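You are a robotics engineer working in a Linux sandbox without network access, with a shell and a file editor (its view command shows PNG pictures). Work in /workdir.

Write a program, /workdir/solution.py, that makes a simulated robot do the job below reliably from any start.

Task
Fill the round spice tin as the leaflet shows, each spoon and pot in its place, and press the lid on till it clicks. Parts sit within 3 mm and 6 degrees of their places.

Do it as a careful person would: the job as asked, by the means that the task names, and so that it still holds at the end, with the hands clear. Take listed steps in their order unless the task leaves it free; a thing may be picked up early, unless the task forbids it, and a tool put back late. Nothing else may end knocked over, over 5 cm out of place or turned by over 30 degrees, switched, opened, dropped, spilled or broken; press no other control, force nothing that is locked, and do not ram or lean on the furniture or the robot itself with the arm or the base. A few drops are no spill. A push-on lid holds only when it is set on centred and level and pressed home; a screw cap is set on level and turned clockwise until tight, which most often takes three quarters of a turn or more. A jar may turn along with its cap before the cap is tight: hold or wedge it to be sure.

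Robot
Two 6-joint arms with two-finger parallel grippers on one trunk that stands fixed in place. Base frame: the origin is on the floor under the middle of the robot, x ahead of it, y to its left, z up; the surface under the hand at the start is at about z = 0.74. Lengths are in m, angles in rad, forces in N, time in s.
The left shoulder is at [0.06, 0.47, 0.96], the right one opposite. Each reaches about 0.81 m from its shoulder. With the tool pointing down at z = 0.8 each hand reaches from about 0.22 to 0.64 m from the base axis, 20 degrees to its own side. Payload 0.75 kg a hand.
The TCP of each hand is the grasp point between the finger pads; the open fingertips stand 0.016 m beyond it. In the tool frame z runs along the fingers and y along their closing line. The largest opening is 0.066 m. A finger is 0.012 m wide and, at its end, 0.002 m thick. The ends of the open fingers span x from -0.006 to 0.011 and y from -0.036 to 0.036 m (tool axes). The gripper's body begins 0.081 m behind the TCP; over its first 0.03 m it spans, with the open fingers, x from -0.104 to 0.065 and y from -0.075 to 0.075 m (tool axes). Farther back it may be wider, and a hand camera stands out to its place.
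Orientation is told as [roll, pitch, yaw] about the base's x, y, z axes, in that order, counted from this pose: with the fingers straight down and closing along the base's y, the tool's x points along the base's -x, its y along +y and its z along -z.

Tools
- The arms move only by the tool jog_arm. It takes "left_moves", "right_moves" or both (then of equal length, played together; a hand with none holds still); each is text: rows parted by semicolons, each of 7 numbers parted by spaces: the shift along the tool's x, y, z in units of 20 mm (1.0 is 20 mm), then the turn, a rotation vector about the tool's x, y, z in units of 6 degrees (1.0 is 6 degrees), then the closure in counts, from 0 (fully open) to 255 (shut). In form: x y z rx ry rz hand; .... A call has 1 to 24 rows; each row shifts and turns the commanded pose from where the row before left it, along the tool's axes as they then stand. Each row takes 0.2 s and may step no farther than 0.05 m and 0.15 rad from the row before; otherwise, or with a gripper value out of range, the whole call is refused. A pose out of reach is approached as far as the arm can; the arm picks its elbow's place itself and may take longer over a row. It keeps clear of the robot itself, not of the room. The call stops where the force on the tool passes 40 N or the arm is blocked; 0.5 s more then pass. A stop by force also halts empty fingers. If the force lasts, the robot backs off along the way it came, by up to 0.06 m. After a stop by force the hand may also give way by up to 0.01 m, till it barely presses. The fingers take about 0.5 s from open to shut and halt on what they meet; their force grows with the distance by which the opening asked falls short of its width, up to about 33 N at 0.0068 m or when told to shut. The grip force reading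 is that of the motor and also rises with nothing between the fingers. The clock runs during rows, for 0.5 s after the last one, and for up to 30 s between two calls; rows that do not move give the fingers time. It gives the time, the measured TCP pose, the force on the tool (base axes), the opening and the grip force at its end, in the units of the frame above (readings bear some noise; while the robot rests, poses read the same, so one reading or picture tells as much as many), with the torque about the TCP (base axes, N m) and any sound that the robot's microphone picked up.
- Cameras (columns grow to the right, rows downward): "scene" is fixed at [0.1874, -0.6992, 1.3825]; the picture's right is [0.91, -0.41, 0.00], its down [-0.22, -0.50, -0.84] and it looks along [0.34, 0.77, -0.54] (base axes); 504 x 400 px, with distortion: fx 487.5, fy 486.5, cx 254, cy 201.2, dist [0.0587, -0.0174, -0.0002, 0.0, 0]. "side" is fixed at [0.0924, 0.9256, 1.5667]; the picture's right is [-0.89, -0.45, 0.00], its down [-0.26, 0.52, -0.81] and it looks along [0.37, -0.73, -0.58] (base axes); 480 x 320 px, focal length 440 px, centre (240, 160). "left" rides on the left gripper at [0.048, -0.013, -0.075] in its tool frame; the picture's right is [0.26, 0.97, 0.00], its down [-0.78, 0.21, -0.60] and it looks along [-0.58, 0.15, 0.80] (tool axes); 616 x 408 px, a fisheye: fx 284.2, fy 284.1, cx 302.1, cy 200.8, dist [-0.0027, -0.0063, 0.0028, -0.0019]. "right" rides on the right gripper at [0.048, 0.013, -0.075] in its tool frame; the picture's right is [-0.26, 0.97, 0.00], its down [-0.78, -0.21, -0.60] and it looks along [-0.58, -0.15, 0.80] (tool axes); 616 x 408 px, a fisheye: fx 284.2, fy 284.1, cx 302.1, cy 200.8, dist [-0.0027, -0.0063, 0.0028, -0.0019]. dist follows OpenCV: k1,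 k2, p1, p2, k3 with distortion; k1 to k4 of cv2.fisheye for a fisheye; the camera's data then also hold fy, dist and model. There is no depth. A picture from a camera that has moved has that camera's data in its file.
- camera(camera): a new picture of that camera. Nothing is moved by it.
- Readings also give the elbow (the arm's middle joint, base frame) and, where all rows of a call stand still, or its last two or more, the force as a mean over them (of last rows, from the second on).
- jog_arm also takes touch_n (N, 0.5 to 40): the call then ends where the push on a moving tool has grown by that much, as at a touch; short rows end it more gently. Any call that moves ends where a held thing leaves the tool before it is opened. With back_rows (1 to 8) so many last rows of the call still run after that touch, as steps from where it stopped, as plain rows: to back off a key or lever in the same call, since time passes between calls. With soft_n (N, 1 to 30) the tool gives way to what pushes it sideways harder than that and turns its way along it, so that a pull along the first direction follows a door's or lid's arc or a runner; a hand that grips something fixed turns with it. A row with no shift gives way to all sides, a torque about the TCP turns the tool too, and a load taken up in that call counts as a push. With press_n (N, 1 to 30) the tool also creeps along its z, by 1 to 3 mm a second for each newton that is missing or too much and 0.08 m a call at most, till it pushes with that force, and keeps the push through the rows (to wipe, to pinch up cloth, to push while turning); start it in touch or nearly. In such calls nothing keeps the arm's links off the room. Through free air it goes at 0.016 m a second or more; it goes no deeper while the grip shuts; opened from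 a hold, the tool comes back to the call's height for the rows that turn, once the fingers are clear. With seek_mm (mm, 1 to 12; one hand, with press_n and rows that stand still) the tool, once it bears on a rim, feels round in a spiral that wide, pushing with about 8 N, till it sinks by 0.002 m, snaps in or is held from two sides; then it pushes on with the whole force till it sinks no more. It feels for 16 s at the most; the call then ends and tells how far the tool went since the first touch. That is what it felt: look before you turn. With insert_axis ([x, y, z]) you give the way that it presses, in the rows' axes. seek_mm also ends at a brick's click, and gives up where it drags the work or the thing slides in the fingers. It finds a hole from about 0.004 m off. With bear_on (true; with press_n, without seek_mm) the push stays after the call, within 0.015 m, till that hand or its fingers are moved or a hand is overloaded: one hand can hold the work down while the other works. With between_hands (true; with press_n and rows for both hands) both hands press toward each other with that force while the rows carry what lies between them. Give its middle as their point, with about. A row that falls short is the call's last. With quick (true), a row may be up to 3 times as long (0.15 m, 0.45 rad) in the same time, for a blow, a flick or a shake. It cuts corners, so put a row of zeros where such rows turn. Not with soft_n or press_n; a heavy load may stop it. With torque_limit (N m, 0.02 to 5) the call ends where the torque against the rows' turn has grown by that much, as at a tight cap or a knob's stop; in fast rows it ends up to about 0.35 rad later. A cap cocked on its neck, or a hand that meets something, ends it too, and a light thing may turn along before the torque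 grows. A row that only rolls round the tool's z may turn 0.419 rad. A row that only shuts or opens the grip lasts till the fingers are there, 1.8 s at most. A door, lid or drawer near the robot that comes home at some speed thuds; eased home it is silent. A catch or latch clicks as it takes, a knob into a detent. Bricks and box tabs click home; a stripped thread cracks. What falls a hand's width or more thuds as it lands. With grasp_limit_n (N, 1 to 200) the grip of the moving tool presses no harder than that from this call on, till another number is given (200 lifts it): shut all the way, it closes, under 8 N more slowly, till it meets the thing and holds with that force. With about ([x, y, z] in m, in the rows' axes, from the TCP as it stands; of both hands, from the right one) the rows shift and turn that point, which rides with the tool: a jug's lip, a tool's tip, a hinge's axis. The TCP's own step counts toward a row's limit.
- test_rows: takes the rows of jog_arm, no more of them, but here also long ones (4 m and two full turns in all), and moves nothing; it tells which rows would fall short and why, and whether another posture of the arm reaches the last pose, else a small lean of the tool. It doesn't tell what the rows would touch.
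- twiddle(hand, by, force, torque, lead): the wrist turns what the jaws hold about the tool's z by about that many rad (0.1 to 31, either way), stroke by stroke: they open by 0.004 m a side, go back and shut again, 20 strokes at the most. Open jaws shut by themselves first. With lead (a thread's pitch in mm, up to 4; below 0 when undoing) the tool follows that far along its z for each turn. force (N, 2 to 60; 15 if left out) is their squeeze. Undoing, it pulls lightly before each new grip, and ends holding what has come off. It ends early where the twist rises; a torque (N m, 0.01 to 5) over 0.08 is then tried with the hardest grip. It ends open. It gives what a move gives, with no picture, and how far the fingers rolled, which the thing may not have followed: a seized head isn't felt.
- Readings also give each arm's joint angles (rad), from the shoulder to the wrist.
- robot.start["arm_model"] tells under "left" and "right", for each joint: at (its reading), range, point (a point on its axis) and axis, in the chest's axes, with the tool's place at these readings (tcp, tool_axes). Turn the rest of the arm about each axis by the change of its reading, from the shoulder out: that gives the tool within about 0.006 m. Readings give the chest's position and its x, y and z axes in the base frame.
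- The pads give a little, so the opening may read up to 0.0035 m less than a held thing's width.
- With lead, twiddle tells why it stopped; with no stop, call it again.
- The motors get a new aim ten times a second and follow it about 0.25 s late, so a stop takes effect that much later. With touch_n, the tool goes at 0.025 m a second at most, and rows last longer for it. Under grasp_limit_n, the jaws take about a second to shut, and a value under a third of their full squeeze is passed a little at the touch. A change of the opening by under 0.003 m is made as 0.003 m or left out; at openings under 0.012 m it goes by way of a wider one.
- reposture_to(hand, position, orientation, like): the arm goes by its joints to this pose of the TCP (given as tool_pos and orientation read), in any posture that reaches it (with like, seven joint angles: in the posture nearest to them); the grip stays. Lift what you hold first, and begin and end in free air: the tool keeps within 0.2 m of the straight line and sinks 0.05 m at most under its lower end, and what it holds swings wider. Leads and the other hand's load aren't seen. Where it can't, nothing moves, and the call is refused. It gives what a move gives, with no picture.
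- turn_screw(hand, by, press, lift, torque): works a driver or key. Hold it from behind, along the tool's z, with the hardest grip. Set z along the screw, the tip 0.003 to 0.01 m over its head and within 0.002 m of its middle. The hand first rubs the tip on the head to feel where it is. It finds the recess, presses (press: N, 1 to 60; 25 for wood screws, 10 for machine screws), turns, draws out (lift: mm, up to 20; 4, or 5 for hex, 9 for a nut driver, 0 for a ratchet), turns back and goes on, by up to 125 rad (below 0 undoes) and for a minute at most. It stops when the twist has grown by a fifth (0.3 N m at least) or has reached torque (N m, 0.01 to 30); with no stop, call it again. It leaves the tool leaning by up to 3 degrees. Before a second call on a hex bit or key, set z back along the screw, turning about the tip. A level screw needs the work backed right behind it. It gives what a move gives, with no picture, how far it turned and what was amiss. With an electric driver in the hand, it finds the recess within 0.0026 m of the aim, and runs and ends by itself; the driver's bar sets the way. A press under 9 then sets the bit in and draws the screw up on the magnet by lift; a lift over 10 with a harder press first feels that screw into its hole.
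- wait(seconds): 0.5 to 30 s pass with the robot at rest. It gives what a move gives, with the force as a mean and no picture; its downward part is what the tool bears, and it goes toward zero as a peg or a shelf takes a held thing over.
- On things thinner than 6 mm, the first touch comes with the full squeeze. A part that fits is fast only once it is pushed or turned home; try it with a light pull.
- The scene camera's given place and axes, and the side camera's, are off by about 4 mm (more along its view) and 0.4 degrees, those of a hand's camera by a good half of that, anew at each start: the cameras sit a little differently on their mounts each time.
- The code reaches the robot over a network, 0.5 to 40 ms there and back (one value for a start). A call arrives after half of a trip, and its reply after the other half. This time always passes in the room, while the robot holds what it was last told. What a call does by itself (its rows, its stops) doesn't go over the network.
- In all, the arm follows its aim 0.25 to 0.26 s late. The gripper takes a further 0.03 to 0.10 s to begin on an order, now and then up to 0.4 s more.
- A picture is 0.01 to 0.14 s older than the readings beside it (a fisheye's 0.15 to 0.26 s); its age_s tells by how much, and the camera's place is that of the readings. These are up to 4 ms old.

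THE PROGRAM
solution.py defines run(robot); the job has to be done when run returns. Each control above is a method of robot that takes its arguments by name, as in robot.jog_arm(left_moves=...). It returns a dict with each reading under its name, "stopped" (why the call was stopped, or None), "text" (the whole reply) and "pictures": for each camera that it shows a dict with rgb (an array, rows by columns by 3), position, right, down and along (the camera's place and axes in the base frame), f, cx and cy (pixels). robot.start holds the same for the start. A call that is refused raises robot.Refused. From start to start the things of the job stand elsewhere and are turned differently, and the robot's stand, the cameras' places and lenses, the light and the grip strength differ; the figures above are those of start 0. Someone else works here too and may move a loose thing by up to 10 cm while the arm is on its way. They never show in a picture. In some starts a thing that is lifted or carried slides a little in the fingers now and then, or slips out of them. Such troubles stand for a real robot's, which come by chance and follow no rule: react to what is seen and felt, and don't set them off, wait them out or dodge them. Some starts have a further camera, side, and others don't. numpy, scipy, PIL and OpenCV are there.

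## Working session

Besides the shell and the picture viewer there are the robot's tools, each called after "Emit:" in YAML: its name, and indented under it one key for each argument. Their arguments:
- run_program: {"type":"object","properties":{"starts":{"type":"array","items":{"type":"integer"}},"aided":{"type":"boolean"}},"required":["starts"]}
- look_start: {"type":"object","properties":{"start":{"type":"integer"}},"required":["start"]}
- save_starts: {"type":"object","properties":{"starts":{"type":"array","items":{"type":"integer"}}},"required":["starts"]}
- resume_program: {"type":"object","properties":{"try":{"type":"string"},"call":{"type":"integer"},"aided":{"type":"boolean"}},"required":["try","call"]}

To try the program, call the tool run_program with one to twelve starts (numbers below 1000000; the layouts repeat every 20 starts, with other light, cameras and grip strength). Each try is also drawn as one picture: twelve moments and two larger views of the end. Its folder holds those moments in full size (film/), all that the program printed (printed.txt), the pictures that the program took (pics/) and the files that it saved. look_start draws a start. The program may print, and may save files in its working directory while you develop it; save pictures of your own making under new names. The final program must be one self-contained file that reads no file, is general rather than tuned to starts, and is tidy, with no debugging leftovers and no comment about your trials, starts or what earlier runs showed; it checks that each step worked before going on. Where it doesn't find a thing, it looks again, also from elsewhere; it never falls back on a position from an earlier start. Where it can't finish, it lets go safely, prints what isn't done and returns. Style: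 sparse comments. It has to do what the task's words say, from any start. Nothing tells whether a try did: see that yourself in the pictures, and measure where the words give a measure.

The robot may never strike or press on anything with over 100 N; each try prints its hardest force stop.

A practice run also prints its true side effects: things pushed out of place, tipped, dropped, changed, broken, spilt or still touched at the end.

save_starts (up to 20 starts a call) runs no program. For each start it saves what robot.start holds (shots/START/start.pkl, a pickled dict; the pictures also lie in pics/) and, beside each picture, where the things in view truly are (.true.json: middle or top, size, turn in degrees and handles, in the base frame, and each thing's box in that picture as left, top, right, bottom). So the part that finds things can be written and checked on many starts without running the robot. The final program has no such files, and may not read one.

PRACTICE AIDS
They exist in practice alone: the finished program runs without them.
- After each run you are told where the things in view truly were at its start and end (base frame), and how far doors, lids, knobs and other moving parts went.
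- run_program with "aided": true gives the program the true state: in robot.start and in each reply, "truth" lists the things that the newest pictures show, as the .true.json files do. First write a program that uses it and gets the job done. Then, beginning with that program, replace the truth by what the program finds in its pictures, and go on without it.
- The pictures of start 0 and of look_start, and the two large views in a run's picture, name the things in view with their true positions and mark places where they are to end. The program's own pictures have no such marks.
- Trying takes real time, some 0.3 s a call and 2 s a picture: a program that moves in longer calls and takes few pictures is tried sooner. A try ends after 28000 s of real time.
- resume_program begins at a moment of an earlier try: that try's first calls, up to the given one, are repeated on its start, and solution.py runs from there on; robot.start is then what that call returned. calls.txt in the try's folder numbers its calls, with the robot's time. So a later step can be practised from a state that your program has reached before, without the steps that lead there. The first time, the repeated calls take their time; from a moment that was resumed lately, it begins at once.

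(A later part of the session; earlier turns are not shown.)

```bash
cd /workdir && cat src/e_things.py
```

```text
# ---------------------------------------------------------------- pots, spoons and lid

# How far a fit may shift and turn: a standing thing, a seated one, and a held one (along the fingers' lean, their closing line and up).
STANDING = np.array([0.006, 0.006, 0.0012, 0.02, 0.02, 0.5])
SEATED = np.array([0.001, 0.001, 0.001, 0.06, 0.06, 0.3])
HELD = np.array([0.002, 0.001, 0.003, 0.05, 0.12, 0.08])
STEP, GAPE = 0.0012, 0.01
TILTS, LEANS, AZIMUTHS = rad(np.arange(0, 64, 4)), rad(np.arange(-48, 60, 8)), rad(np.arange(0, 360, 10))


def stands(pose):
    return lean_of(pose) < rad(10)


def around(pose):
    return [pose] + [shifted(pose, d) for d in 0.003 * heading(rad(np.arange(0, 360, 60)))]


class Thing:
    """Its frame lies under its middle, z up; place is that frame's goal in the tin.

    solids are cylinders (x, y, radius, top), the first of them opaque. entry is the height over its goal at which it
    begins to go in, drop the one at which it is let go. likeness maps, over a plane, how much each spot looks like the thing's place.
    """

    round = True
    pad = tip = np.array([0.004, 0, 0.005])
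    best_tilt = 0

    def __init__(self, name, place):
        self.name, self.place = name, place
        self.pose, self.seated, self.relayed, self.tries = None, False, False, 0

    @property
    def grip_point(self):
        return self.grip_height * UP

    @property
    def screen(self):
        _, _, radius, top = self.solids[0]
        return apply(self.pose, top / 2 * UP) - top / 2 * UP, radius + 0.001, top

    def starts(self, view, pose, seated):
        return [pose]

    def likeliest(self, view, pose):
        """The pose shifted to the spot nearby that looks most like the thing's."""
        score = self.likeness(view, frame(pose[:3, 3]), 12 * STEP)[0]
        return frame(grid(frame(pose[:3, 3]), 12 * STEP, STEP).reshape(-1, 3)[score.argmax()], pose[:3, :3])

    def doubles(self, pose):
        """Other poses that look much the same."""
        return []

    def spin(self, azimuth):
        """How far fingers that close from this azimuth turn the thing."""
        return 0

    def grip_cost(self, azimuth, tilt):
        return 0.6 * (tilt - self.best_tilt) ** 2

    def grip(self, azimuth, tilt):
        """The hand's pose in the thing's frame."""
        return hand_pose(self.grip_point, azimuth, tilt) @ frame(-self.pad)

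    def gripped(self, tool, opening):
        """The thing's pose once the fingers have closed on it."""
        return self.pose

    def turn_cost(self, turn):
        return 0 if self.round or abs(wrap(turn)) < 0.01 else 1 + 0.5 * abs(wrap(turn))

    def best(self, fits, ease=0.0):
        best = max(fits, key=lambda f: f.merit * min(f.count / self.least_count, 1))
        note('fit', name=self.name, T=best.pose, share=best.share, count=best.count, n=len(fits), v=best.views[0], w=best.views[-1], guess=best.guess)
        return best if best.share > self.least_share * (1 - ease) and best.count > self.least_count * (1 if best.share < 0.6 else 0.6) else None

    def fit(self, views, pose, seated=False):
        """The thing at rest near this pose, or None."""
        spread, pivot = (STANDING, self.grip_point) if self.round else (SEATED if seated else SEATED * [6, 6, 1, 1, 1, 1.6], np.zeros(3))
        starts = self.starts(views[0], pose, seated) if stands(pose) else around(pose)
        return self.best([Fit(views, self.outline(T), T, spread, self.reaches, pivot) for T in starts])

    def fit_held(self, views, pose, free):
        """The thing in the fingers of the first view, or None; it may have slid and swung."""
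        axes, at = rot(azimuth_of(views[0].tool) * UP), frame(self.grip_point)
        starts = [nudged(pose @ at, np.r_[slide * UP + shift * axes[:, 0], swing * axes[:, 1]]) @ inv(at)
                  for swing in rad([0, 8, -8]) for slide in (0, -0.004, 0.004, -0.009, -0.014) for shift in (0, -0.003, 0.003)]
        return self.best([Fit(views, self.outline(T), T, HELD, self.reaches, self.grip_point, axes) for T in starts], 0.25)

    @staticmethod
    def assign(things, spots, views):
        """A pose or None for each of these things of one kind; the first gets the one that stands farthest to a side."""
        found, thing = [], things[0]
        for _, T in spots[:len(things) + 3]:
            fits = (thing.fit([view], T) for view in nearest(views, apply(T, thing.grip_point))[:3])
            fits = sorted(filter(None, fits), key=lambda f: -f.merit)
            if fits and max(f.share for f in fits) > 0.5:
                found.append((sum(f.merit for f in fits), upright(np.r_[fits[0].pose[:2, 3], T[2, 3]], yaw_of(fits[0].pose))))
        poses = [pose for _, pose in sorted(found, key=lambda item: -item[0])[:len(things)]]
        return sorted(poses, key=lambda T: -abs(T[1, 3])) + [None] * len(things)

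    def resting(self, R, spot):
        """The pose, turned like this, in which it touches the table with its middle over the spot."""
        lowest = min(R[2] @ [x, y, z] - radius * np.sin(lean_of(R)) for x, y, radius, top in self.solids for z in (0, top))
        return frame(np.r_[(spot - R @ self.middle)[:2], TABLE - lowest], R)

    def haunts(self, views):
        """Where the views agree on the thing's colour."""
        points, total, weight = box(np.arange(0.2, 0.72, 0.004), np.arange(-0.34, 0.34, 0.004), TABLE + self.levels), -1.5, 0.5
        points = points.reshape(170, -1, 3)
        for view in views:
            seen = view.sees(points) & (unit(view.eye - points)[..., 2] > 0.6)
            hue = cv2.GaussianBlur(self.hue(view), (0, 0), 140 * self.width)
            total, weight = total + seen * np.log(view.sample(view.project(points), hue) + 0.03), weight + seen
        score, points = np.exp(total / weight).reshape(170, 130, -1), points.reshape(170, 130, -1, 3)
        return [points[s][score[s].argmax()] for s in peaks(score.max(-1) - 0.35 * score.max(), 5, 6)]

    def evidence(self, views, pose):
        """How well edges and colours bear out the thing near this pose, and where."""
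        pose = Fit(views, self.outline(pose), pose, [0.004] * 3 + [0.15] * 3, (5, 3, 2), self.middle).pose
        fits = [Fit([view], self.outline(pose), pose, [0.001] * 3 + [0.02] * 3, (3, 2), self.middle) for view in views]
        edges = sum(fit.merit * fit.seen for fit in fits) / (30 + sum(fit.seen for fit in fits))
        return edges + self.colouring(views, [fit.pose for fit in fits]), pose

    def colouring(self, views, poses):
        """Reward for the thing's colour where it belongs, less a charge for that colour where it does not."""
        own, other = [], [0.5]
        for view, T in zip(views, poses):
            hue = self.hue(view)
            for values, points in zip((own, other), self.marks(apply(inv(T), view.eye))):
                if len(points):
                    values.extend(view.sample(view.project(apply(T, points)), hue)[view.sees(apply(T, points))])
        return 0.4 * sum(own) / (len(own) + 2) - 0.3 * sum(other) / (len(other) + 1)

    def search(self, views, tin):
        """The thing's pose however it has fallen, or None. Its present pose, if any, is favoured."""
        turns = [rot(a * UP) @ rot([lean, 0, 0]) for lean in self.leans
                 for a in np.linspace(0, 2 * np.pi, 1 + int(self.bearings * abs(np.sin(lean))), endpoint=False)]
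        steps, place = 0.003 * np.arange(-5, 6), tin @ self.place
        near = nearest(views, apply(place, self.middle))[:4]
        found = [self.evidence(near, T) for T in self.starts(near[0], place, True)]
        if self.pose is not None:
            found.append((self.evidence(nearest(views, apply(self.pose, self.middle))[:4], self.pose)[0] + 0.1, self.pose))
        for spot in self.haunts(views):
            near = nearest(views, spot)[:4]
            poses = [shifted(self.resting(R, spot), floor * UP) for R in turns for floor in self.floors]
            here = [self.evidence(near, T) for T in sweep(near, self.outline, poses, spot, box(steps, steps, [-0.003, 0, 0.003]))]
            found += here + [self.evidence(near, T) for T in self.doubles(max(here, key=lambda item: item[0])[1])]
        merit, pose = max(found, key=lambda item: item[0] + 0.03 * item[1][2, 2])
        note('search', name=self.name, found=found, T=pose, merit=merit, v=nearest(views, apply(pose, self.middle))[0])
        if merit < self.least_evidence:
            return self.pose
        flat = self.laid_flat(pose)
        on_table = pose[:3, 2] @ flat[:3, 2] > 0.985 and abs(apply(pose - flat, self.middle)[2]) < 0.005
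        return flat if on_table and norm((pose - tin)[:2, 3]) > TIN_RADIUS else pose

    def laid_flat(self, pose):
        """The nearest pose in which it stands or lies on the bare table."""
        side, lean = np.copysign(rad(90), pose[2, 1]), round(lean_of(pose) / rad(90))
        R = rot((np.arctan2(pose[1, 2], pose[0, 2]) + side) * UP) @ rot([lean * side, 0, 0])
        return self.resting(R, apply(pose, self.middle))

    def sits(self, tin):
        miss = gap(tin @ self.place @ frame(self.grip_point / 2), self.pose @ frame(self.grip_point / 2))
        note('sits', name=self.name, miss=miss)
        return norm(miss[:2]) < 0.003 and abs(miss[2]) < 0.005 and norm(miss[3:5]) < rad(3.5) and (self.round or abs(miss[5]) < rad(4))


class Pot(Thing):
    solids = [(0, 0, 0.0253, 0.054)]
    width, thickness, release, grip_height, entry, drop = 0.0506, 0.0506, 0.057, 0.046, RING_HEIGHT - FLOOR, 0.001
    reaches, least_share, least_count, least_likeness = (7, 4, 3, 2), 0.45, 30, 0.9
    middle, leans, bearings, least_evidence = 0.027 * UP, rad(np.arange(0, 181, 12)), 30, 0.45
    levels, floors = np.arange(0.026, 0.12, 0.012), [0.002, 0.012, 0.056]

    def __init__(self, name, ring, tint):
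        super().__init__(name + " pot", frame(RINGS[ring] + FLOOR * UP))
        self.ring, self.tint = ring, np.array(tint)

    @staticmethod
    def tint_of(rgb, white):
        """Logarithms of red over green, blue over green and green."""
        return np.log((rgb + 10) / (white + 10)) @ [[1, 0, 0], [-1, -1, 1], [0, 1, 0]]

    @staticmethod
    def tint_at(view, pose):
        points = apply(pose, np.vstack([circle(0.054 * UP, r, 16)[0] for r in (0.004, 0.008, 0.012, 0.016)]))
        return Pot.tint_of(np.median(view.sample(view.project(points))[view.sees(points)], 0), view.white)

    def unlike(self, tint):
        return norm((tint - self.tint) / [0.08 + 0.1 * abs(self.tint[0]), 0.07 + 0.3 * abs(self.tint[1]), 0.25], axis=-1)

    def hue(self, view):
        if self.name not in view.hues:
            view.hues[self.name] = np.exp(-0.4 * self.unlike(self.tint_of(view.soft, view.white)) ** 2).astype(np.float32)
        return view.hues[self.name]

    def marks(self, eye):
        """Points that show the spice, and points of the steel cap unless the spice is as grey as that."""
        steep = unit(eye - self.middle)[2]
        side = CAP_RADIUS * heading(np.arctan2(eye[1], eye[0]) + np.linspace(-0.7, 0.7, 7))
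        spice = [p + z * UP for p in side for z in (0.008, 0.02, 0.04) if abs(steep) < 0.8]
        cap = [p + 0.05 * UP for p in side if abs(steep) < 0.8]
        spice += [p for p in circle((steep > 0) * CAP_HEIGHT * UP, 0.012, 12)[0] if abs(steep) > 0.4]
        cap += [p for p in circle(CAP_HEIGHT * UP, 0.0237, 16)[0] if steep > 0.4]
        return spice, cap if norm(self.tint[:2]) > 0.15 else []

    @staticmethod
    def assign(things, spots, views):
        costs = np.full((len(things), len(spots) + len(things)), 4.0)
        for j, (score, T) in enumerate(spots):
            top = T[:3, 3] + 0.054 * UP
            tints = [Pot.tint_at(view, T) for view in views
                     if unit(view.eye - top)[2] > 0.6 and view.sees(circle(top, 0.02, 12)[0]).mean() > 0.5]
            costs[:, j] = [pot.unlike(np.median(tints, 0)) + 4 * max(1.3 - score, 0) if tints else 9 for pot in things]
        note('costs', costs=costs, spots=spots)
        return [spots[j][1] if j < len(spots) else None for j in linear_sum_assignment(costs)[1]]

    def outline(self, pose):
        def edges(eye):
            top = [circle(CAP_HEIGHT * UP, radius, 40) for radius in (WINDOW_RADIUS, CAP_RADIUS)]
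            parts = (top if eye[2] > CAP_HEIGHT else [arc(eye, CAP_RADIUS, CAP_HEIGHT, True, 40)]) + [arc(eye, CAP_RADIUS, 0.0461, True)]
            if stands(pose):
                parts += [flanks(eye, CAP_RADIUS, np.linspace(0.016, 0.052, 7))]
            else:
                parts += [flanks(eye, CAP_RADIUS, np.linspace(0.004, 0.052, 12)), arc(eye, 0.0248, 0.001, eye[2] > 0, 40)]
            return [(*part, any_edge) for part in parts]
        return edges

    def doubles(self, pose):
        return [pose @ frame(self.middle + d * UP, rot([flip, 0, 0])) @ frame(-self.middle) for flip in (0, np.pi) for d in (-0.008, 0, 0.008)]

    def loose_grips(self):
        """Hand poses that take it by its sides or its ends however it lies, each with the point and the width gripped."""
        axis = self.pose[:3, 2]
        for azimuth, tilt in itertools.product(AZIMUTHS, LEANS):
            R = hand_pose(np.zeros(3), azimuth, tilt)[:3, :3]
            along = R[:, 1] @ axis
            if abs(along) < 0.3:
                line, point, width = unit(R[:, 1] - along * axis), self.middle - 0.019 * np.clip(1.4 * R[:, 2] @ axis, -1, 1) * UP, self.width
            elif abs(along) > 0.93:
                line, point, width = np.sign(along) * axis, self.middle - 0.014 * R[:, 2] @ self.pose[:3, :3], MAX_OPENING - GAPE
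            else:
                continue
            yield frame(apply(self.pose, point), rot(np.cross(R[:, 1], line)) @ R) @ frame(-self.tip), point, width

    def likeness(self, view, T, half):
        rgb, seen = view.plan(T @ frame(CAP_HEIGHT * UP), half + 24 * STEP, STEP)
        score = roundness(rgb, seen, WINDOW_RADIUS / STEP, 0.8) + roundness(rgb, seen, CAP_RADIUS / STEP, 0.8)
        return score[24:-24, 24:-24], cv2.blur(seen.astype(np.float32), (43, 43))[24:-24, 24:-24] > 0.75

    def starts(self, view, pose, seated):
        return [pose] + around(self.likeliest(view, pose))


class Spoon(Thing):
    """Its bowl is wide along x and opens toward -y."""

    round = False
    solids = [(0, 0, 0.005, 0.062), (-0.006, -0.0008, 0.004, 0.059), (0.006, -0.0008, 0.004, 0.059)]
    tip, best_tilt = FINGERTIP - [0, 0, 0.002], rad(28)
    width, thickness, release, grip_height, entry, drop = 0.02, 0.009, 0.027, 0.051, SOCKET_HEIGHT - FLOOR, 0.002
    reaches, least_share, least_count, least_likeness = (14, 8, 4, 2, 2), 0.37, 15, 0.15
    middle, leans, bearings, least_evidence = 0.051 * UP, rad(np.r_[66:115:12, -114:-65:12]), 60, 0.45
    levels, floors = np.arange(0.004, 0.04, 0.006), [0.001, 0.01]

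    def __init__(self, socket):
        super().__init__("spoon", frame(SOCKETS[socket] + FLOOR * UP))

    @property
    def pad(self):
        return np.array([0.0033, 0, 0.001]) if stands(self.pose) else self.tip

    def loose_grips(self):
        """Hand poses that take its bowl by the edges however it lies, each with the point and the width gripped."""
        for azimuth, tilt in itertools.product(AZIMUTHS, LEANS):
            T = hand_pose(apply(self.pose, self.grip_point), azimuth, tilt) @ frame(-self.tip)
            if abs(T[:3, 1] @ self.pose[:3, 0]) > 0.72:
                yield T, self.grip_point, self.width

    def starts(self, view, pose, seated):
        spots = [pose] if seated else [pose, self.likeliest(view, pose)]
        return [T @ upright(np.zeros(3), turn) for T in spots for turn in rad(np.arange(0, 360, 45))]

    @staticmethod
    def by_edges(azimuth):
        return abs(np.cos(azimuth)) < np.cos(rad(55))

    def spin(self, azimuth):
        return 0 if self.by_edges(azimuth) else wrap(2 * azimuth) / 2

    def grip_cost(self, azimuth, tilt):
        return super().grip_cost(azimuth, tilt) + self.by_edges(azimuth) * (1.5 + 4 * np.cos(azimuth) ** 2)

    def grip(self, azimuth, tilt):
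        roll = 0 if self.by_edges(azimuth) else np.sign(np.cos(azimuth)) * TOE_IN
        return hand_pose(self.grip_point, azimuth, tilt) @ frame(R=rot([roll, 0, 0])) @ frame(-self.pad)

    def gripped(self, tool, opening):
        """The bowl's rim comes to lie flat on a finger, unless the fingers have caught it by its edges."""
        if opening > self.thickness + 0.003:
            return self.pose
        face = tool[:3, :3] @ [0, np.sign(self.pose[:3, 1] @ tool[:3, 1]) * np.cos(TOE_IN), -np.sin(TOE_IN)]
        stem = unit(self.pose[:3, 2] - face * (self.pose[:3, 2] @ face))
        return frame(apply(self.pose, self.grip_point), np.c_[np.cross(face, stem), face, stem]) @ frame(-self.grip_point)

    @staticmethod
    def stem(eye, low, high):
        z = np.arange(max(low, 0.002), high, 0.002)
        parts = [flanks(eye, np.interp(z, [0.027, 0.039], [0.0033, 0.00225]), z)] + [arc(eye, 0.003, 0, True, 16)] * int(low <= 0)
        return [np.vstack(part) for part in zip(*parts)]

    def outline(self, pose):
        centre, axes = np.array([0, -0.0033, 0.051]), np.array([0.00965, 0.0077, 0.00965])

        def edges(eye):
            points, along = self.stem(eye, TABLE + REST_HEIGHT - pose[2, 3] if lean_of(pose) < 0.5 else 0, 0.039)
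            e, d = (eye - centre) / axes, unit((points - eye) / axes)
            clear = norm(e - (d @ e)[:, None] * d, axis=1) > 1.1
            return [(*shell(eye, centre, axes), leaves_brass), (points[clear], along[clear], leaves_brass)]
        return edges

    def fit_held(self, views, pose, free):
        """By the stem alone, since the fingers hide the bowl; its end counts only while it hangs free."""
        axes, at = rot(azimuth_of(views[0].tool) * UP), frame(self.grip_point)
        low, spread = (0, HELD) if free else (0.016, HELD * [1, 1, 0.1, 1, 1, 1])
        starts = [nudged(pose @ at, np.r_[slide * UP, swing * axes[:, 1]]) @ inv(at)
                  for swing in rad([0, 8, -8, 16, -16]) for slide in ([0, -0.005] if free else [0])]
        return self.best([Fit(views, lambda eye: [(*self.stem(eye, low, 0.037), leaves_brass)], T, spread, self.reaches, self.grip_point, axes)
                          for T in starts])

    def likeness(self, view, T, half):
        rgb, seen = view.plan(T @ frame(self.grip_point), half, STEP)
        return cv2.GaussianBlur(small_brass(rgb, 21), (0, 0), 2.5), cv2.erode(seen.astype(np.uint8), disc(21)) > 0

    def hue(self, view):
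        if self.name not in view.hues:
            view.hues[self.name] = np.minimum(small_brass(view.soft, 31) / 0.25, 1)
        return view.hues[self.name]

    def marks(self, eye):
        """Points on the spoon, and points beside it."""
        z = np.arange(0.004, 0.06, 0.004)
        return z[:, None] * UP, flanks(eye, np.where(z < 0.038, 0.007, 0.014), z)[0]


class Lid(Thing):
    solids = [(0, 0, 0.014, 0.064), (0, 0, 0.1035, 0.039)]
    width, thickness, release, grip_height, entry, drop = 0.0276, 0.0276, 0.045, 0.056, 0.012, 0.002
    reaches, least_share, least_count, least_likeness = (12, 7, 4, 2, 2), 0.3, 30, 0.4
    middle, leans, bearings, least_evidence = 0.03 * UP, rad(np.arange(0, 30, 3)), 110, 0.25
    floors = [0.002, 0.013, 0.024, 0.035]

    def __init__(self):
        super().__init__("lid", frame(0.0345 * UP))

    def outline(self, pose):
        return self.edges

    @staticmethod
    def edges(eye):
        return [(*circle(0.039 * UP, 0.1027, 120), any_edge), (*circle(0.0045 * UP, 0.1035, 120), dark_line),
                (*flanks(eye, 0.0138, np.linspace(0.052, 0.061, 5)), any_edge),
                (*arc(eye, 0.0109, 0.039, True, 24), any_edge), (*arc(eye, 0.0134, 0.064, False, 24), any_edge)]

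    def likeness(self, view, T, half):
        plans = [view.plan(T @ frame(z * UP), half, STEP) for z in (0.0045, 0.039)]
        score = sum(roundness(rgb, seen, 0.103 / STEP, 1.5) for rgb, seen in plans)
        return score, cv2.blur(plans[0][1].astype(np.float32), (171, 171)) > 0.55

    def haunts(self, views):
        for view in views:
            view.screens = []
        return [T[:3, 3] + 0.05 * UP for _, T in spots_of(self, views, 8) if abs(T[1, 3]) < 0.3][:4]

    def colouring(self, views, poses):
        return 0


def leaflet():
    """The parts in the leaflet's order."""
    return [Spoon(1), Spoon(0), Pot("salt", 0, (0.02, 0, 0.47)),
            Pot("cardamom", 3, (-0.21, -0.5, 0.03)), Pot("turmeric", 2, (0.27, -0.85, 0.15)), Pot("chilli", 1, (0.84, -0.12, -0.55)),
            Pot("coriander", 6, (0.14, -0.29, 0.17)), Pot("pepper", 5, (0.03, -0.04, -0.62)), Pot("cumin", 4, (0.26, -0.26, -0.44)), Lid()]


def spots_of(thing, views, count):
    """Where the views agree on a thing like this, standing on the table: (likeness, pose), best first."""
    area, half = frame([0.54, 0, TABLE + 0.008 * isinstance(thing, Spoon)]), 330 * STEP
    points, total, weight = grid(area, half, STEP), 0, 0
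    for view in views:
        score, seen = thing.likeness(view, area, half)
        steep = seen & (norm(points[..., :2] - view.eye[:2], axis=-1) < 1.3 * (view.eye[2] - TABLE - 0.05))
        total = total + steep * cv2.dilate(score, np.ones((5, 5), np.uint8))
        weight = weight + steep
    score = cv2.GaussianBlur((total / (weight + 0.5)).astype(np.float32), (0, 0), 1.5)
    return [(score[s], frame(points[s])) for s in peaks(score - thing.least_likeness, 15, count)]
```

```bash
cd /workdir && cat src/f_plan.py src/y_run.py src/z_dev.py src/dev_head.py ex8.py ex10.py mk.sh final.py
```

```text
# ---------------------------------------------------------------- choosing a grip

# The hand takes the thing across this width at pose start, with the tool's point pad at the thing's point, and lets go at pose end.
Plan = collections.namedtuple("Plan", "merit arm start end pad point width")


@functools.lru_cache
def hand_points(opening):
    """The outside of fingers, rail, camera and body in the tool's frame."""
    fingers = [box(np.linspace(-0.0004 - 0.36 * d, 0.0097 + 0.16 * d, 3), side * (opening / 2 + np.array([0, 0.002 + 0.5 * d])), [0.0153 - d])
               for d in (0, 0.005, 0.01, 0.015, 0.02, 0.028, 0.036, 0.046, 0.058, 0.07) for side in (1, -1)]
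    across = np.linspace(-1, 1, 5)
    return np.vstack(fingers + [box([-0.022, 0.022], np.linspace(-0.075, 0.075, 9), [-0.07, -0.105]),
                                box([0.04, 0.065], 0.03 * across, [-0.072, -0.086, -0.1]),
                                box([-0.104, -0.08, -0.055], 0.045 * across, [-0.093, -0.125]),
                                box([-0.045, 0.045], 0.04 * across, [-0.12, -0.15, -0.18, -0.21])])


class Scene:
    """What the hand has to keep clear of. Beyond the ground that the job's things stand on, anything may stand.

    shunned are hand poses that have not worked out.
    """

    def __init__(self, tin, things, rest, ground, shunned=()):
        self.tin, self.shunned = tin, shunned
        self.solids = [(inv(tin), -1, TIN_RADIUS, TIN_HEIGHT + 0.003), (inv(tin), -1, TIN_RADIUS, FLOOR)]
        self.solids += [(inv(tin @ frame(ring)), RING_RADIUS - 0.001, RING_RADIUS + 0.001, RING_HEIGHT) for ring in RINGS]
        self.solids += [(inv(tin @ frame(socket)), -1, 0.008, SOCKET_HEIGHT) for socket in SOCKETS]
        self.solids += [(frame(-spot), -1, 0.015, REST_HEIGHT) for spot in rest]
        self.solids += [(inv(thing.pose @ frame([x, y, 0])), -1, radius, top)
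                        for thing in things if thing.pose is not None for x, y, radius, top in thing.solids]
        self.backs = np.array([solid[0] for solid in self.solids])
        self.sizes = np.array([solid[1:] for solid in self.solids]).T[..., None]
        hull = cv2.convexHull(np.array(ground, np.float32)[:, :2].copy())[:, 0]
        self.normals = unit((np.roll(hull, -1, 0) - hull) @ [[0, -1], [1, 0]])
        self.bounds = (self.normals * hull).sum(1)

    def clearance(self, points, inside):
        """The tin is hollow only to a hand that works inside; its wall is thickened outward so that no finger straddles it."""
        p, (inner, outer, top) = self.backs[:, :3, :3] @ points.T + self.backs[:, :3, 3:], self.sizes.copy()
        if inside:
            inner[0], outer[0] = TIN_RADIUS - 0.002, TIN_RADIUS + 0.008
        r = np.hypot(p[:, 0], p[:, 1])
        return min(points[:, 2].min() - TABLE, np.max([r - outer, inner - r, p[:, 2] - top, -p[:, 2]], 0).min())

    def room(self, spot):
        """The radius of the free circle about a spot of the table."""
        beyond = (self.normals @ spot[:2] - self.bounds).max()
        return min([0.02 - beyond] + [norm(apply(inv(back), top / 2 * UP)[:2] - spot[:2]) - outer for back, _, outer, top in self.solids])

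    def trespass(self, points):
        outside = (points[:, :2] @ self.normals.T - self.bounds).max(1)
        return np.minimum(outside, TABLE + 0.16 - points[:, 2]).clip(0).max()

    def merit(self, arm, T, hand):
        slack = min(arm.slack(T), arm.slack(shifted(T, 0.035 * UP))) if abs(T[2, 1]) < 0.2 else 0
        if slack < 0.012:
            return -np.inf
        points, inside = apply(T, hand), norm((T - self.tin)[:2, 3]) < TIN_RADIUS
        clearance = self.clearance(points, inside)
        if clearance < -0.002:
            return -np.inf
        aside = abs(wrap(azimuth_of(T) - arm.bearing(T[:3, 3])))
        stretch = inside * max(arm.bend + 0.75 - arm.joints_for(T)[2], 0)
        failures = sum(np.exp(-norm(gap(T, U) / np.repeat([0.03, 0.5], 3)) ** 2) for U in self.shunned)
        return -(3 * np.exp(-clearance / 0.004) + 3.5 * np.exp(-slack / 0.04) + 8 * stretch + 4 * failures
                 + self.trespass(points) / 0.03 + 0.05 * aside + 3 * max(aside - rad(110), 0))


def azimuth_of(T):
    return np.arctan2(-T[0, 1], T[1, 1])


def tilt_of(T):
    return np.arctan2(T[:3, 2] @ heading(azimuth_of(T)), -T[2, 2])


def carry_path(arm, start, end, height):
    """From over the start to over the end, in an arc about the shoulder."""
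    ends = []
    for T in (arm.raised(start, height), arm.raised(end, height)):
        bearing = arm.bearing(T[:3, 3])
        ends.append([bearing, norm(T[:2, 3] - arm.shoulder[:2]), T[2, 3], wrap(azimuth_of(T) - bearing), tilt_of(T)])
    return [arm.raised(hand_pose(np.r_[arm.shoulder[:2], z] + reach * heading(bearing), bearing + aside, tilt), z)
            for bearing, reach, z, aside, tilt in np.linspace(*ends, 9)]


def passable(arm, path):
    return min(arm.slack(T) for T in path) > 0 and np.abs(np.diff([arm.joints_for(T) for T in path], axis=0)).max() < 0.7


def best_grip(arms, scene, thing, goal):
    """The arm and the grip that suit both the thing's place and the goal."""
    wide, narrow = hand_points(thing.width + GAPE), hand_points(thing.release)
    release, options = shifted(goal, thing.drop * UP), []
    for arm in arms:
        for tilt in TILTS:
            grips = [(azimuth, thing.grip(azimuth, tilt)) for azimuth in AZIMUTHS]
            here = [(scene.merit(arm, thing.pose @ grip, wide) - thing.grip_cost(a, tilt), a - thing.spin(a), thing.pose @ grip) for a, grip in grips]
            here = [option for option in here if option[0] > -np.inf]
            there = [(scene.merit(arm, release @ grip, narrow), b, release @ grip) for b, grip in grips if here]
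            options += [(first + second - thing.turn_cost(b - a), arm, start, end)
                        for first, a, start in here for second, b, end in there if second > -np.inf]
    for merit, arm, start, end in sorted(options, key=lambda option: -option[0])[:300]:
        if passable(arm, carry_path(arm, start, end, start[2, 3] + 0.08)):
            note('plan', name=thing.name, h=arm.name, merit=merit, start=start, end=end)
            return Plan(merit, arm, start, end, thing.pad, thing.grip_point, thing.width)
    return None


def free_spots(arms, scene):
    """Roomy spots of the table that both arms reach, with their merits."""
    spots = box(np.arange(0.27, 0.55, 0.01), np.arange(-0.2, 0.205, 0.01), [TABLE])
    rooms = np.array([scene.room(spot) for spot in spots])
    merits = 30 * rooms.clip(0, 0.075) - 9 * np.max([norm(spots[:, :2] - arm.shoulder[:2], axis=1) for arm in arms], 0)
    chosen = []
    for k in np.argsort(-merits):
        if rooms[k] > 0.038 and all(norm(spots[k] - spot) > 0.045 for _, spot in chosen):
            chosen.append((merits[k], spots[k]))
    return chosen[:8]


def best_relay(arms, scene, thing):
    """A way to stand a pot on a free spot, or else to lay the thing there with its top toward where a hand can come from."""
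    def merit(arm, T, width=thing.width):
        return scene.merit(arm, T, hand_points(width + GAPE)) - 0.6 * tilt_of(T) ** 2

    turns, options = np.array([hand_pose(np.zeros(3), azimuth, tilt) for azimuth in AZIMUTHS for tilt in LEANS]), []
    starts = [Plan(2 * merit(arm, T, width), arm, T, None, thing.tip, point, width) for arm in arms for T, point, width in thing.loose_grips()]
    for worth, spot in free_spots(arms, scene):
        ends = {arm: np.array([merit(arm, frame(spot + 0.6 * thing.width * UP) @ T @ frame(-thing.tip)) for T in turns]) for arm in arms}
        ease = np.max(list(ends.values()), 0).reshape(len(AZIMUTHS), -1)[:, np.searchsorted(LEANS, rad(-33))].clip(-15)
        for plan in (plan for plan in starts if plan.merit > -np.inf):
            turned = (turns @ inv(plan.start) @ thing.pose)[:, :3, :3]
            lean = np.arccos(turned[:, 2, 2].clip(-1, 1))
            way = np.round(np.arctan2(turned[:, 1, 2], turned[:, 0, 2]) / AZIMUTHS[1]).astype(int)
            cost = np.select([(lean < rad(30)) & thing.round, np.abs(lean - rad(90)) < rad(20)],
                             [10 * lean, 12 + 5 * np.abs(lean - rad(90)) - 2 * ease[way]], np.inf)
            totals = worth + plan.merit + ends[plan.arm] - cost
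            options += [(totals[k], plan, turned[k], spot) for k in np.argsort(-totals)[:6] if totals[k] > -np.inf]
    for total, plan, R, spot in sorted(options, key=lambda option: -option[0])[:1000]:
        laid = shifted(thing.resting(R, spot), 0.0015 * UP)
        end = laid @ inv(thing.pose) @ plan.start
        if (scene.room(laid[:3, 3]) > 0.008 and merit(plan.arm, end, plan.width) > -np.inf
                and passable(plan.arm, carry_path(plan.arm, plan.start, end, max(plan.start[2, 3], end[2, 3]) + 0.08))):
            note('plan', name='relay', h=plan.arm.name, merit=total, start=plan.start, end=end)
            return plan._replace(end=end)
    return None


def best_pinch(arms, scene, spoon, goal):
    """A grip with the fingertips on a spoon's bowl, as low as the pots allow, that turns it like the goal."""
    hand, plans = hand_points(spoon.width + GAPE), []
    for arm, height, flip, tilt in itertools.product(arms, (0.05, 0.053, 0.056), (0, np.pi), TILTS[:10]):
        T = goal @ hand_pose(height * UP, flip, tilt) @ frame(-FINGERTIP)
        plans.append(Plan(scene.merit(arm, T, hand) - 6 * tilt - 250 * height, arm, T, T, FINGERTIP, height * UP, spoon.width))
    plan = max(plans, key=lambda plan: plan.merit)
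    note('plan', name='square %.0f' % (1e3 * plan.point[2]), h=plan.arm.name, merit=plan.merit, start=plan.start, end=plan.start)
    return plan if plan.merit > -np.inf else None


def best_turn(arm, scene, thing, held, goal):
    """The held thing's turn about its axis, from the goal's, that suits the hand best."""
    hand, options = hand_points(thing.release), []
    for turn in AZIMUTHS:
        T = goal @ upright(thing.drop * UP, turn) @ inv(held)
        options.append((scene.merit(arm, T, hand) - thing.turn_cost(turn), turn, T))
    for merit, turn, T in sorted(options, key=lambda option: -option[0]):
        if merit > -np.inf and passable(arm, carry_path(arm, arm.pose, T, T[2, 3] + 0.08)):
            note('msg', text='turn %.0f merit %.1f az %.0f' % (deg(turn), merit, deg(azimuth_of(T))))
            return turn
    raise Trouble("the %s's place is out of reach" % thing.name)


def hand_for(arm, held, goal, usual):
    """The hand's pose that has the held thing's foot at the goal, as upright as the reach allows."""
    turn = gap(usual, goal @ inv(held))[3:]
    for share in (1, 0.7, 0.4, 0):
        R = rot(share * turn) @ usual[:3, :3]
        T = frame(goal[:3, 3] - R @ held[:3, 3], R)
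        if arm.slack(T) > min(0.05, arm.slack(usual) - 0.015):
            return T
    raise Trouble("the place is out of reach")


def arm_points(arm, q):
    elbow, wrist, _ = arm.links(q)
    return np.vstack([apply(arm.pose_at(q), hand_points(arm.opening)), np.linspace(elbow, wrist, 8)])


def best_watch(arm, other, tin, point):
    """A pose that shows a point in the tin across the other hand's line of sight, or None."""
    busy, options = arm_points(other, other.q), []
    for way, aside, reach in itertools.product(AZIMUTHS, rad([0, -40, 40, -80, 80]), (0.17, 0.2, 0.23)):
        eye = point + reach * (1.2 * UP - heading(way))
        T = hand_pose(np.zeros(3), way + aside, np.arctan2(np.cos(aside), 1.2) - rad(10))
        T = shifted(T, eye - (T @ arm.mount)[:3, 3])
        across = abs(np.sin(way - azimuth_of(other.pose)))
        if (across > 0.5 and arm.slack(T) > 0.03 and norm(T[:2, 3]) > 0.27 and abs(wrap(way + aside - arm.bearing(eye))) < rad(115)
                and over_wall(apply(inv(tin), [point]), apply(inv(tin), eye))[0] and cdist(np.linspace(point, eye, 20), busy).min() > 0.018):
            options.append((across - 4 * reach - 0.1 * abs(aside), T))
    for _, T in sorted(options, key=lambda option: -option[0]):
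        if all(cdist(arm_points(arm, q), busy).min() > 0.06 for q in np.linspace(arm.joints_for(T), arm.q, 6)):
            return T
    return None


def run(robot):
    job = Job(robot)
    try:
        job.work()
    except (Trouble, robot.Refused) as trouble:
        print("Stopped:", trouble)
    finally:
        job.leave()
        job.report()


_fi=Fit.__init__
def _init(s,views,outline,pose,*a,**k): s.views,s.guess=views,pose; _fi(s,views,outline,pose,*a,**k)
Fit.__init__=_init
import pickle as _pickle, time as _time
LOG=[]
def _p(v): return dict(v.__dict__,_view=1,soft=None,hues=None,free=None) if type(v).__name__=="View" else [_p(u) for u in v] if type(v) is list else v
def note(tag,**kw):
    LOG.append(dict(tag=tag,**{k:_p(v) for k,v in kw.items()}))
    if tag=='say': print(kw['text'],end=' ')
class Spy:
    def __init__(s,r): s.r=r; s.start=r.start; s.Refused=r.Refused; s.n=0; s.t=0; note('start',r=dict(r.start))
    def __getattr__(s,k):
        f=getattr(s.r,k)
        def g(**kw):
            r=f(**kw); s.n+=1; s.t=r.get('time',s.t); note('call',name=k,kw=kw,r=dict(r),n=s.n); return r
        return g
def dump(): _pickle.dump(LOG,open('log.pkl','wb'))


_run=run
def run(robot):
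    try: _run(Spy(robot))
    finally: dump()


_run=run; _put=Job.put; _print=print
def print(*a,**k): _print(*[str(x).replace('Trying again:','!').replace('the ','').replace(' has slipped out',' slip')[:70] for x in a],**dict(k,end=' '))
def _drop(j):
    th,arm=j.load,j.working; i=j.things.index(th)
    if i not in PICK: return _put(j)
    PICK.remove(i); where=int(RNG.integers(0,9))
    end=j.tin@th.place@upright(np.zeros(3),best_turn(arm,j.scene(th),th,j.held,j.tin@th.place))@inv(j.held)
    arm.slide(.025,j.held[:3,3],.06)
    arm.swing(*carry_path(arm,arm.pose,end,CLEAR_HEIGHT+th.grip_height+.025*(th is j.lid))[:where+1])
    if th.round and th is not j.lid and where<6:
        T=nudged(arm.pose,np.r_[0,0,0,arm.pose[:3,1]*rad(RNG.uniform(25,45))*(1 if tilt_of(arm.pose)>.3 else -1)])
        if arm.slack(T)>0: arm.swing(T)
    arm.grip(arm.opening+.008,rows=6); arm.swing(arm.raised(arm.pose,arm.pose[2,3]+.06)); arm.grip(0,rows=4); note('msg',text='DROP %s %d'%(th.name,where)); j.check_grip()
Job.put=_drop
def run(robot):
    global RNG,PICK
    RNG=np.random.default_rng(int(1e6*abs(robot.start['left_tool_pos'][0]+robot.start['right_tool_pos'][2]*1.37)))
    PICK=[int(RNG.integers(0,2))]*(RNG.uniform()<SPOON)+list(RNG.choice(np.arange(2,9),POTS,replace=False))+[9]*(RNG.uniform()<LID)
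    try: _run(Spy(robot))
    finally: dump()
SPOON,POTS,LID=1,0,0
cat src/dev_head.py src/[a-z]_*.py "$@" > solution.py; python3 -m py_compile solution.py
import glob,re,py_compile
s=''.join(open(f).read() for f in sorted(glob.glob('/workdir/src/[a-y]_*.py')))
s=re.sub(r'(?m)^ *note\(.*\n','',s)
assert 'note(' not in s.replace('note_tin(','')
open('/workdir/solution.py','w').write(s); py_compile.compile('/workdir/solution.py',doraise=True); print(s.count('\n'),'lines')
```

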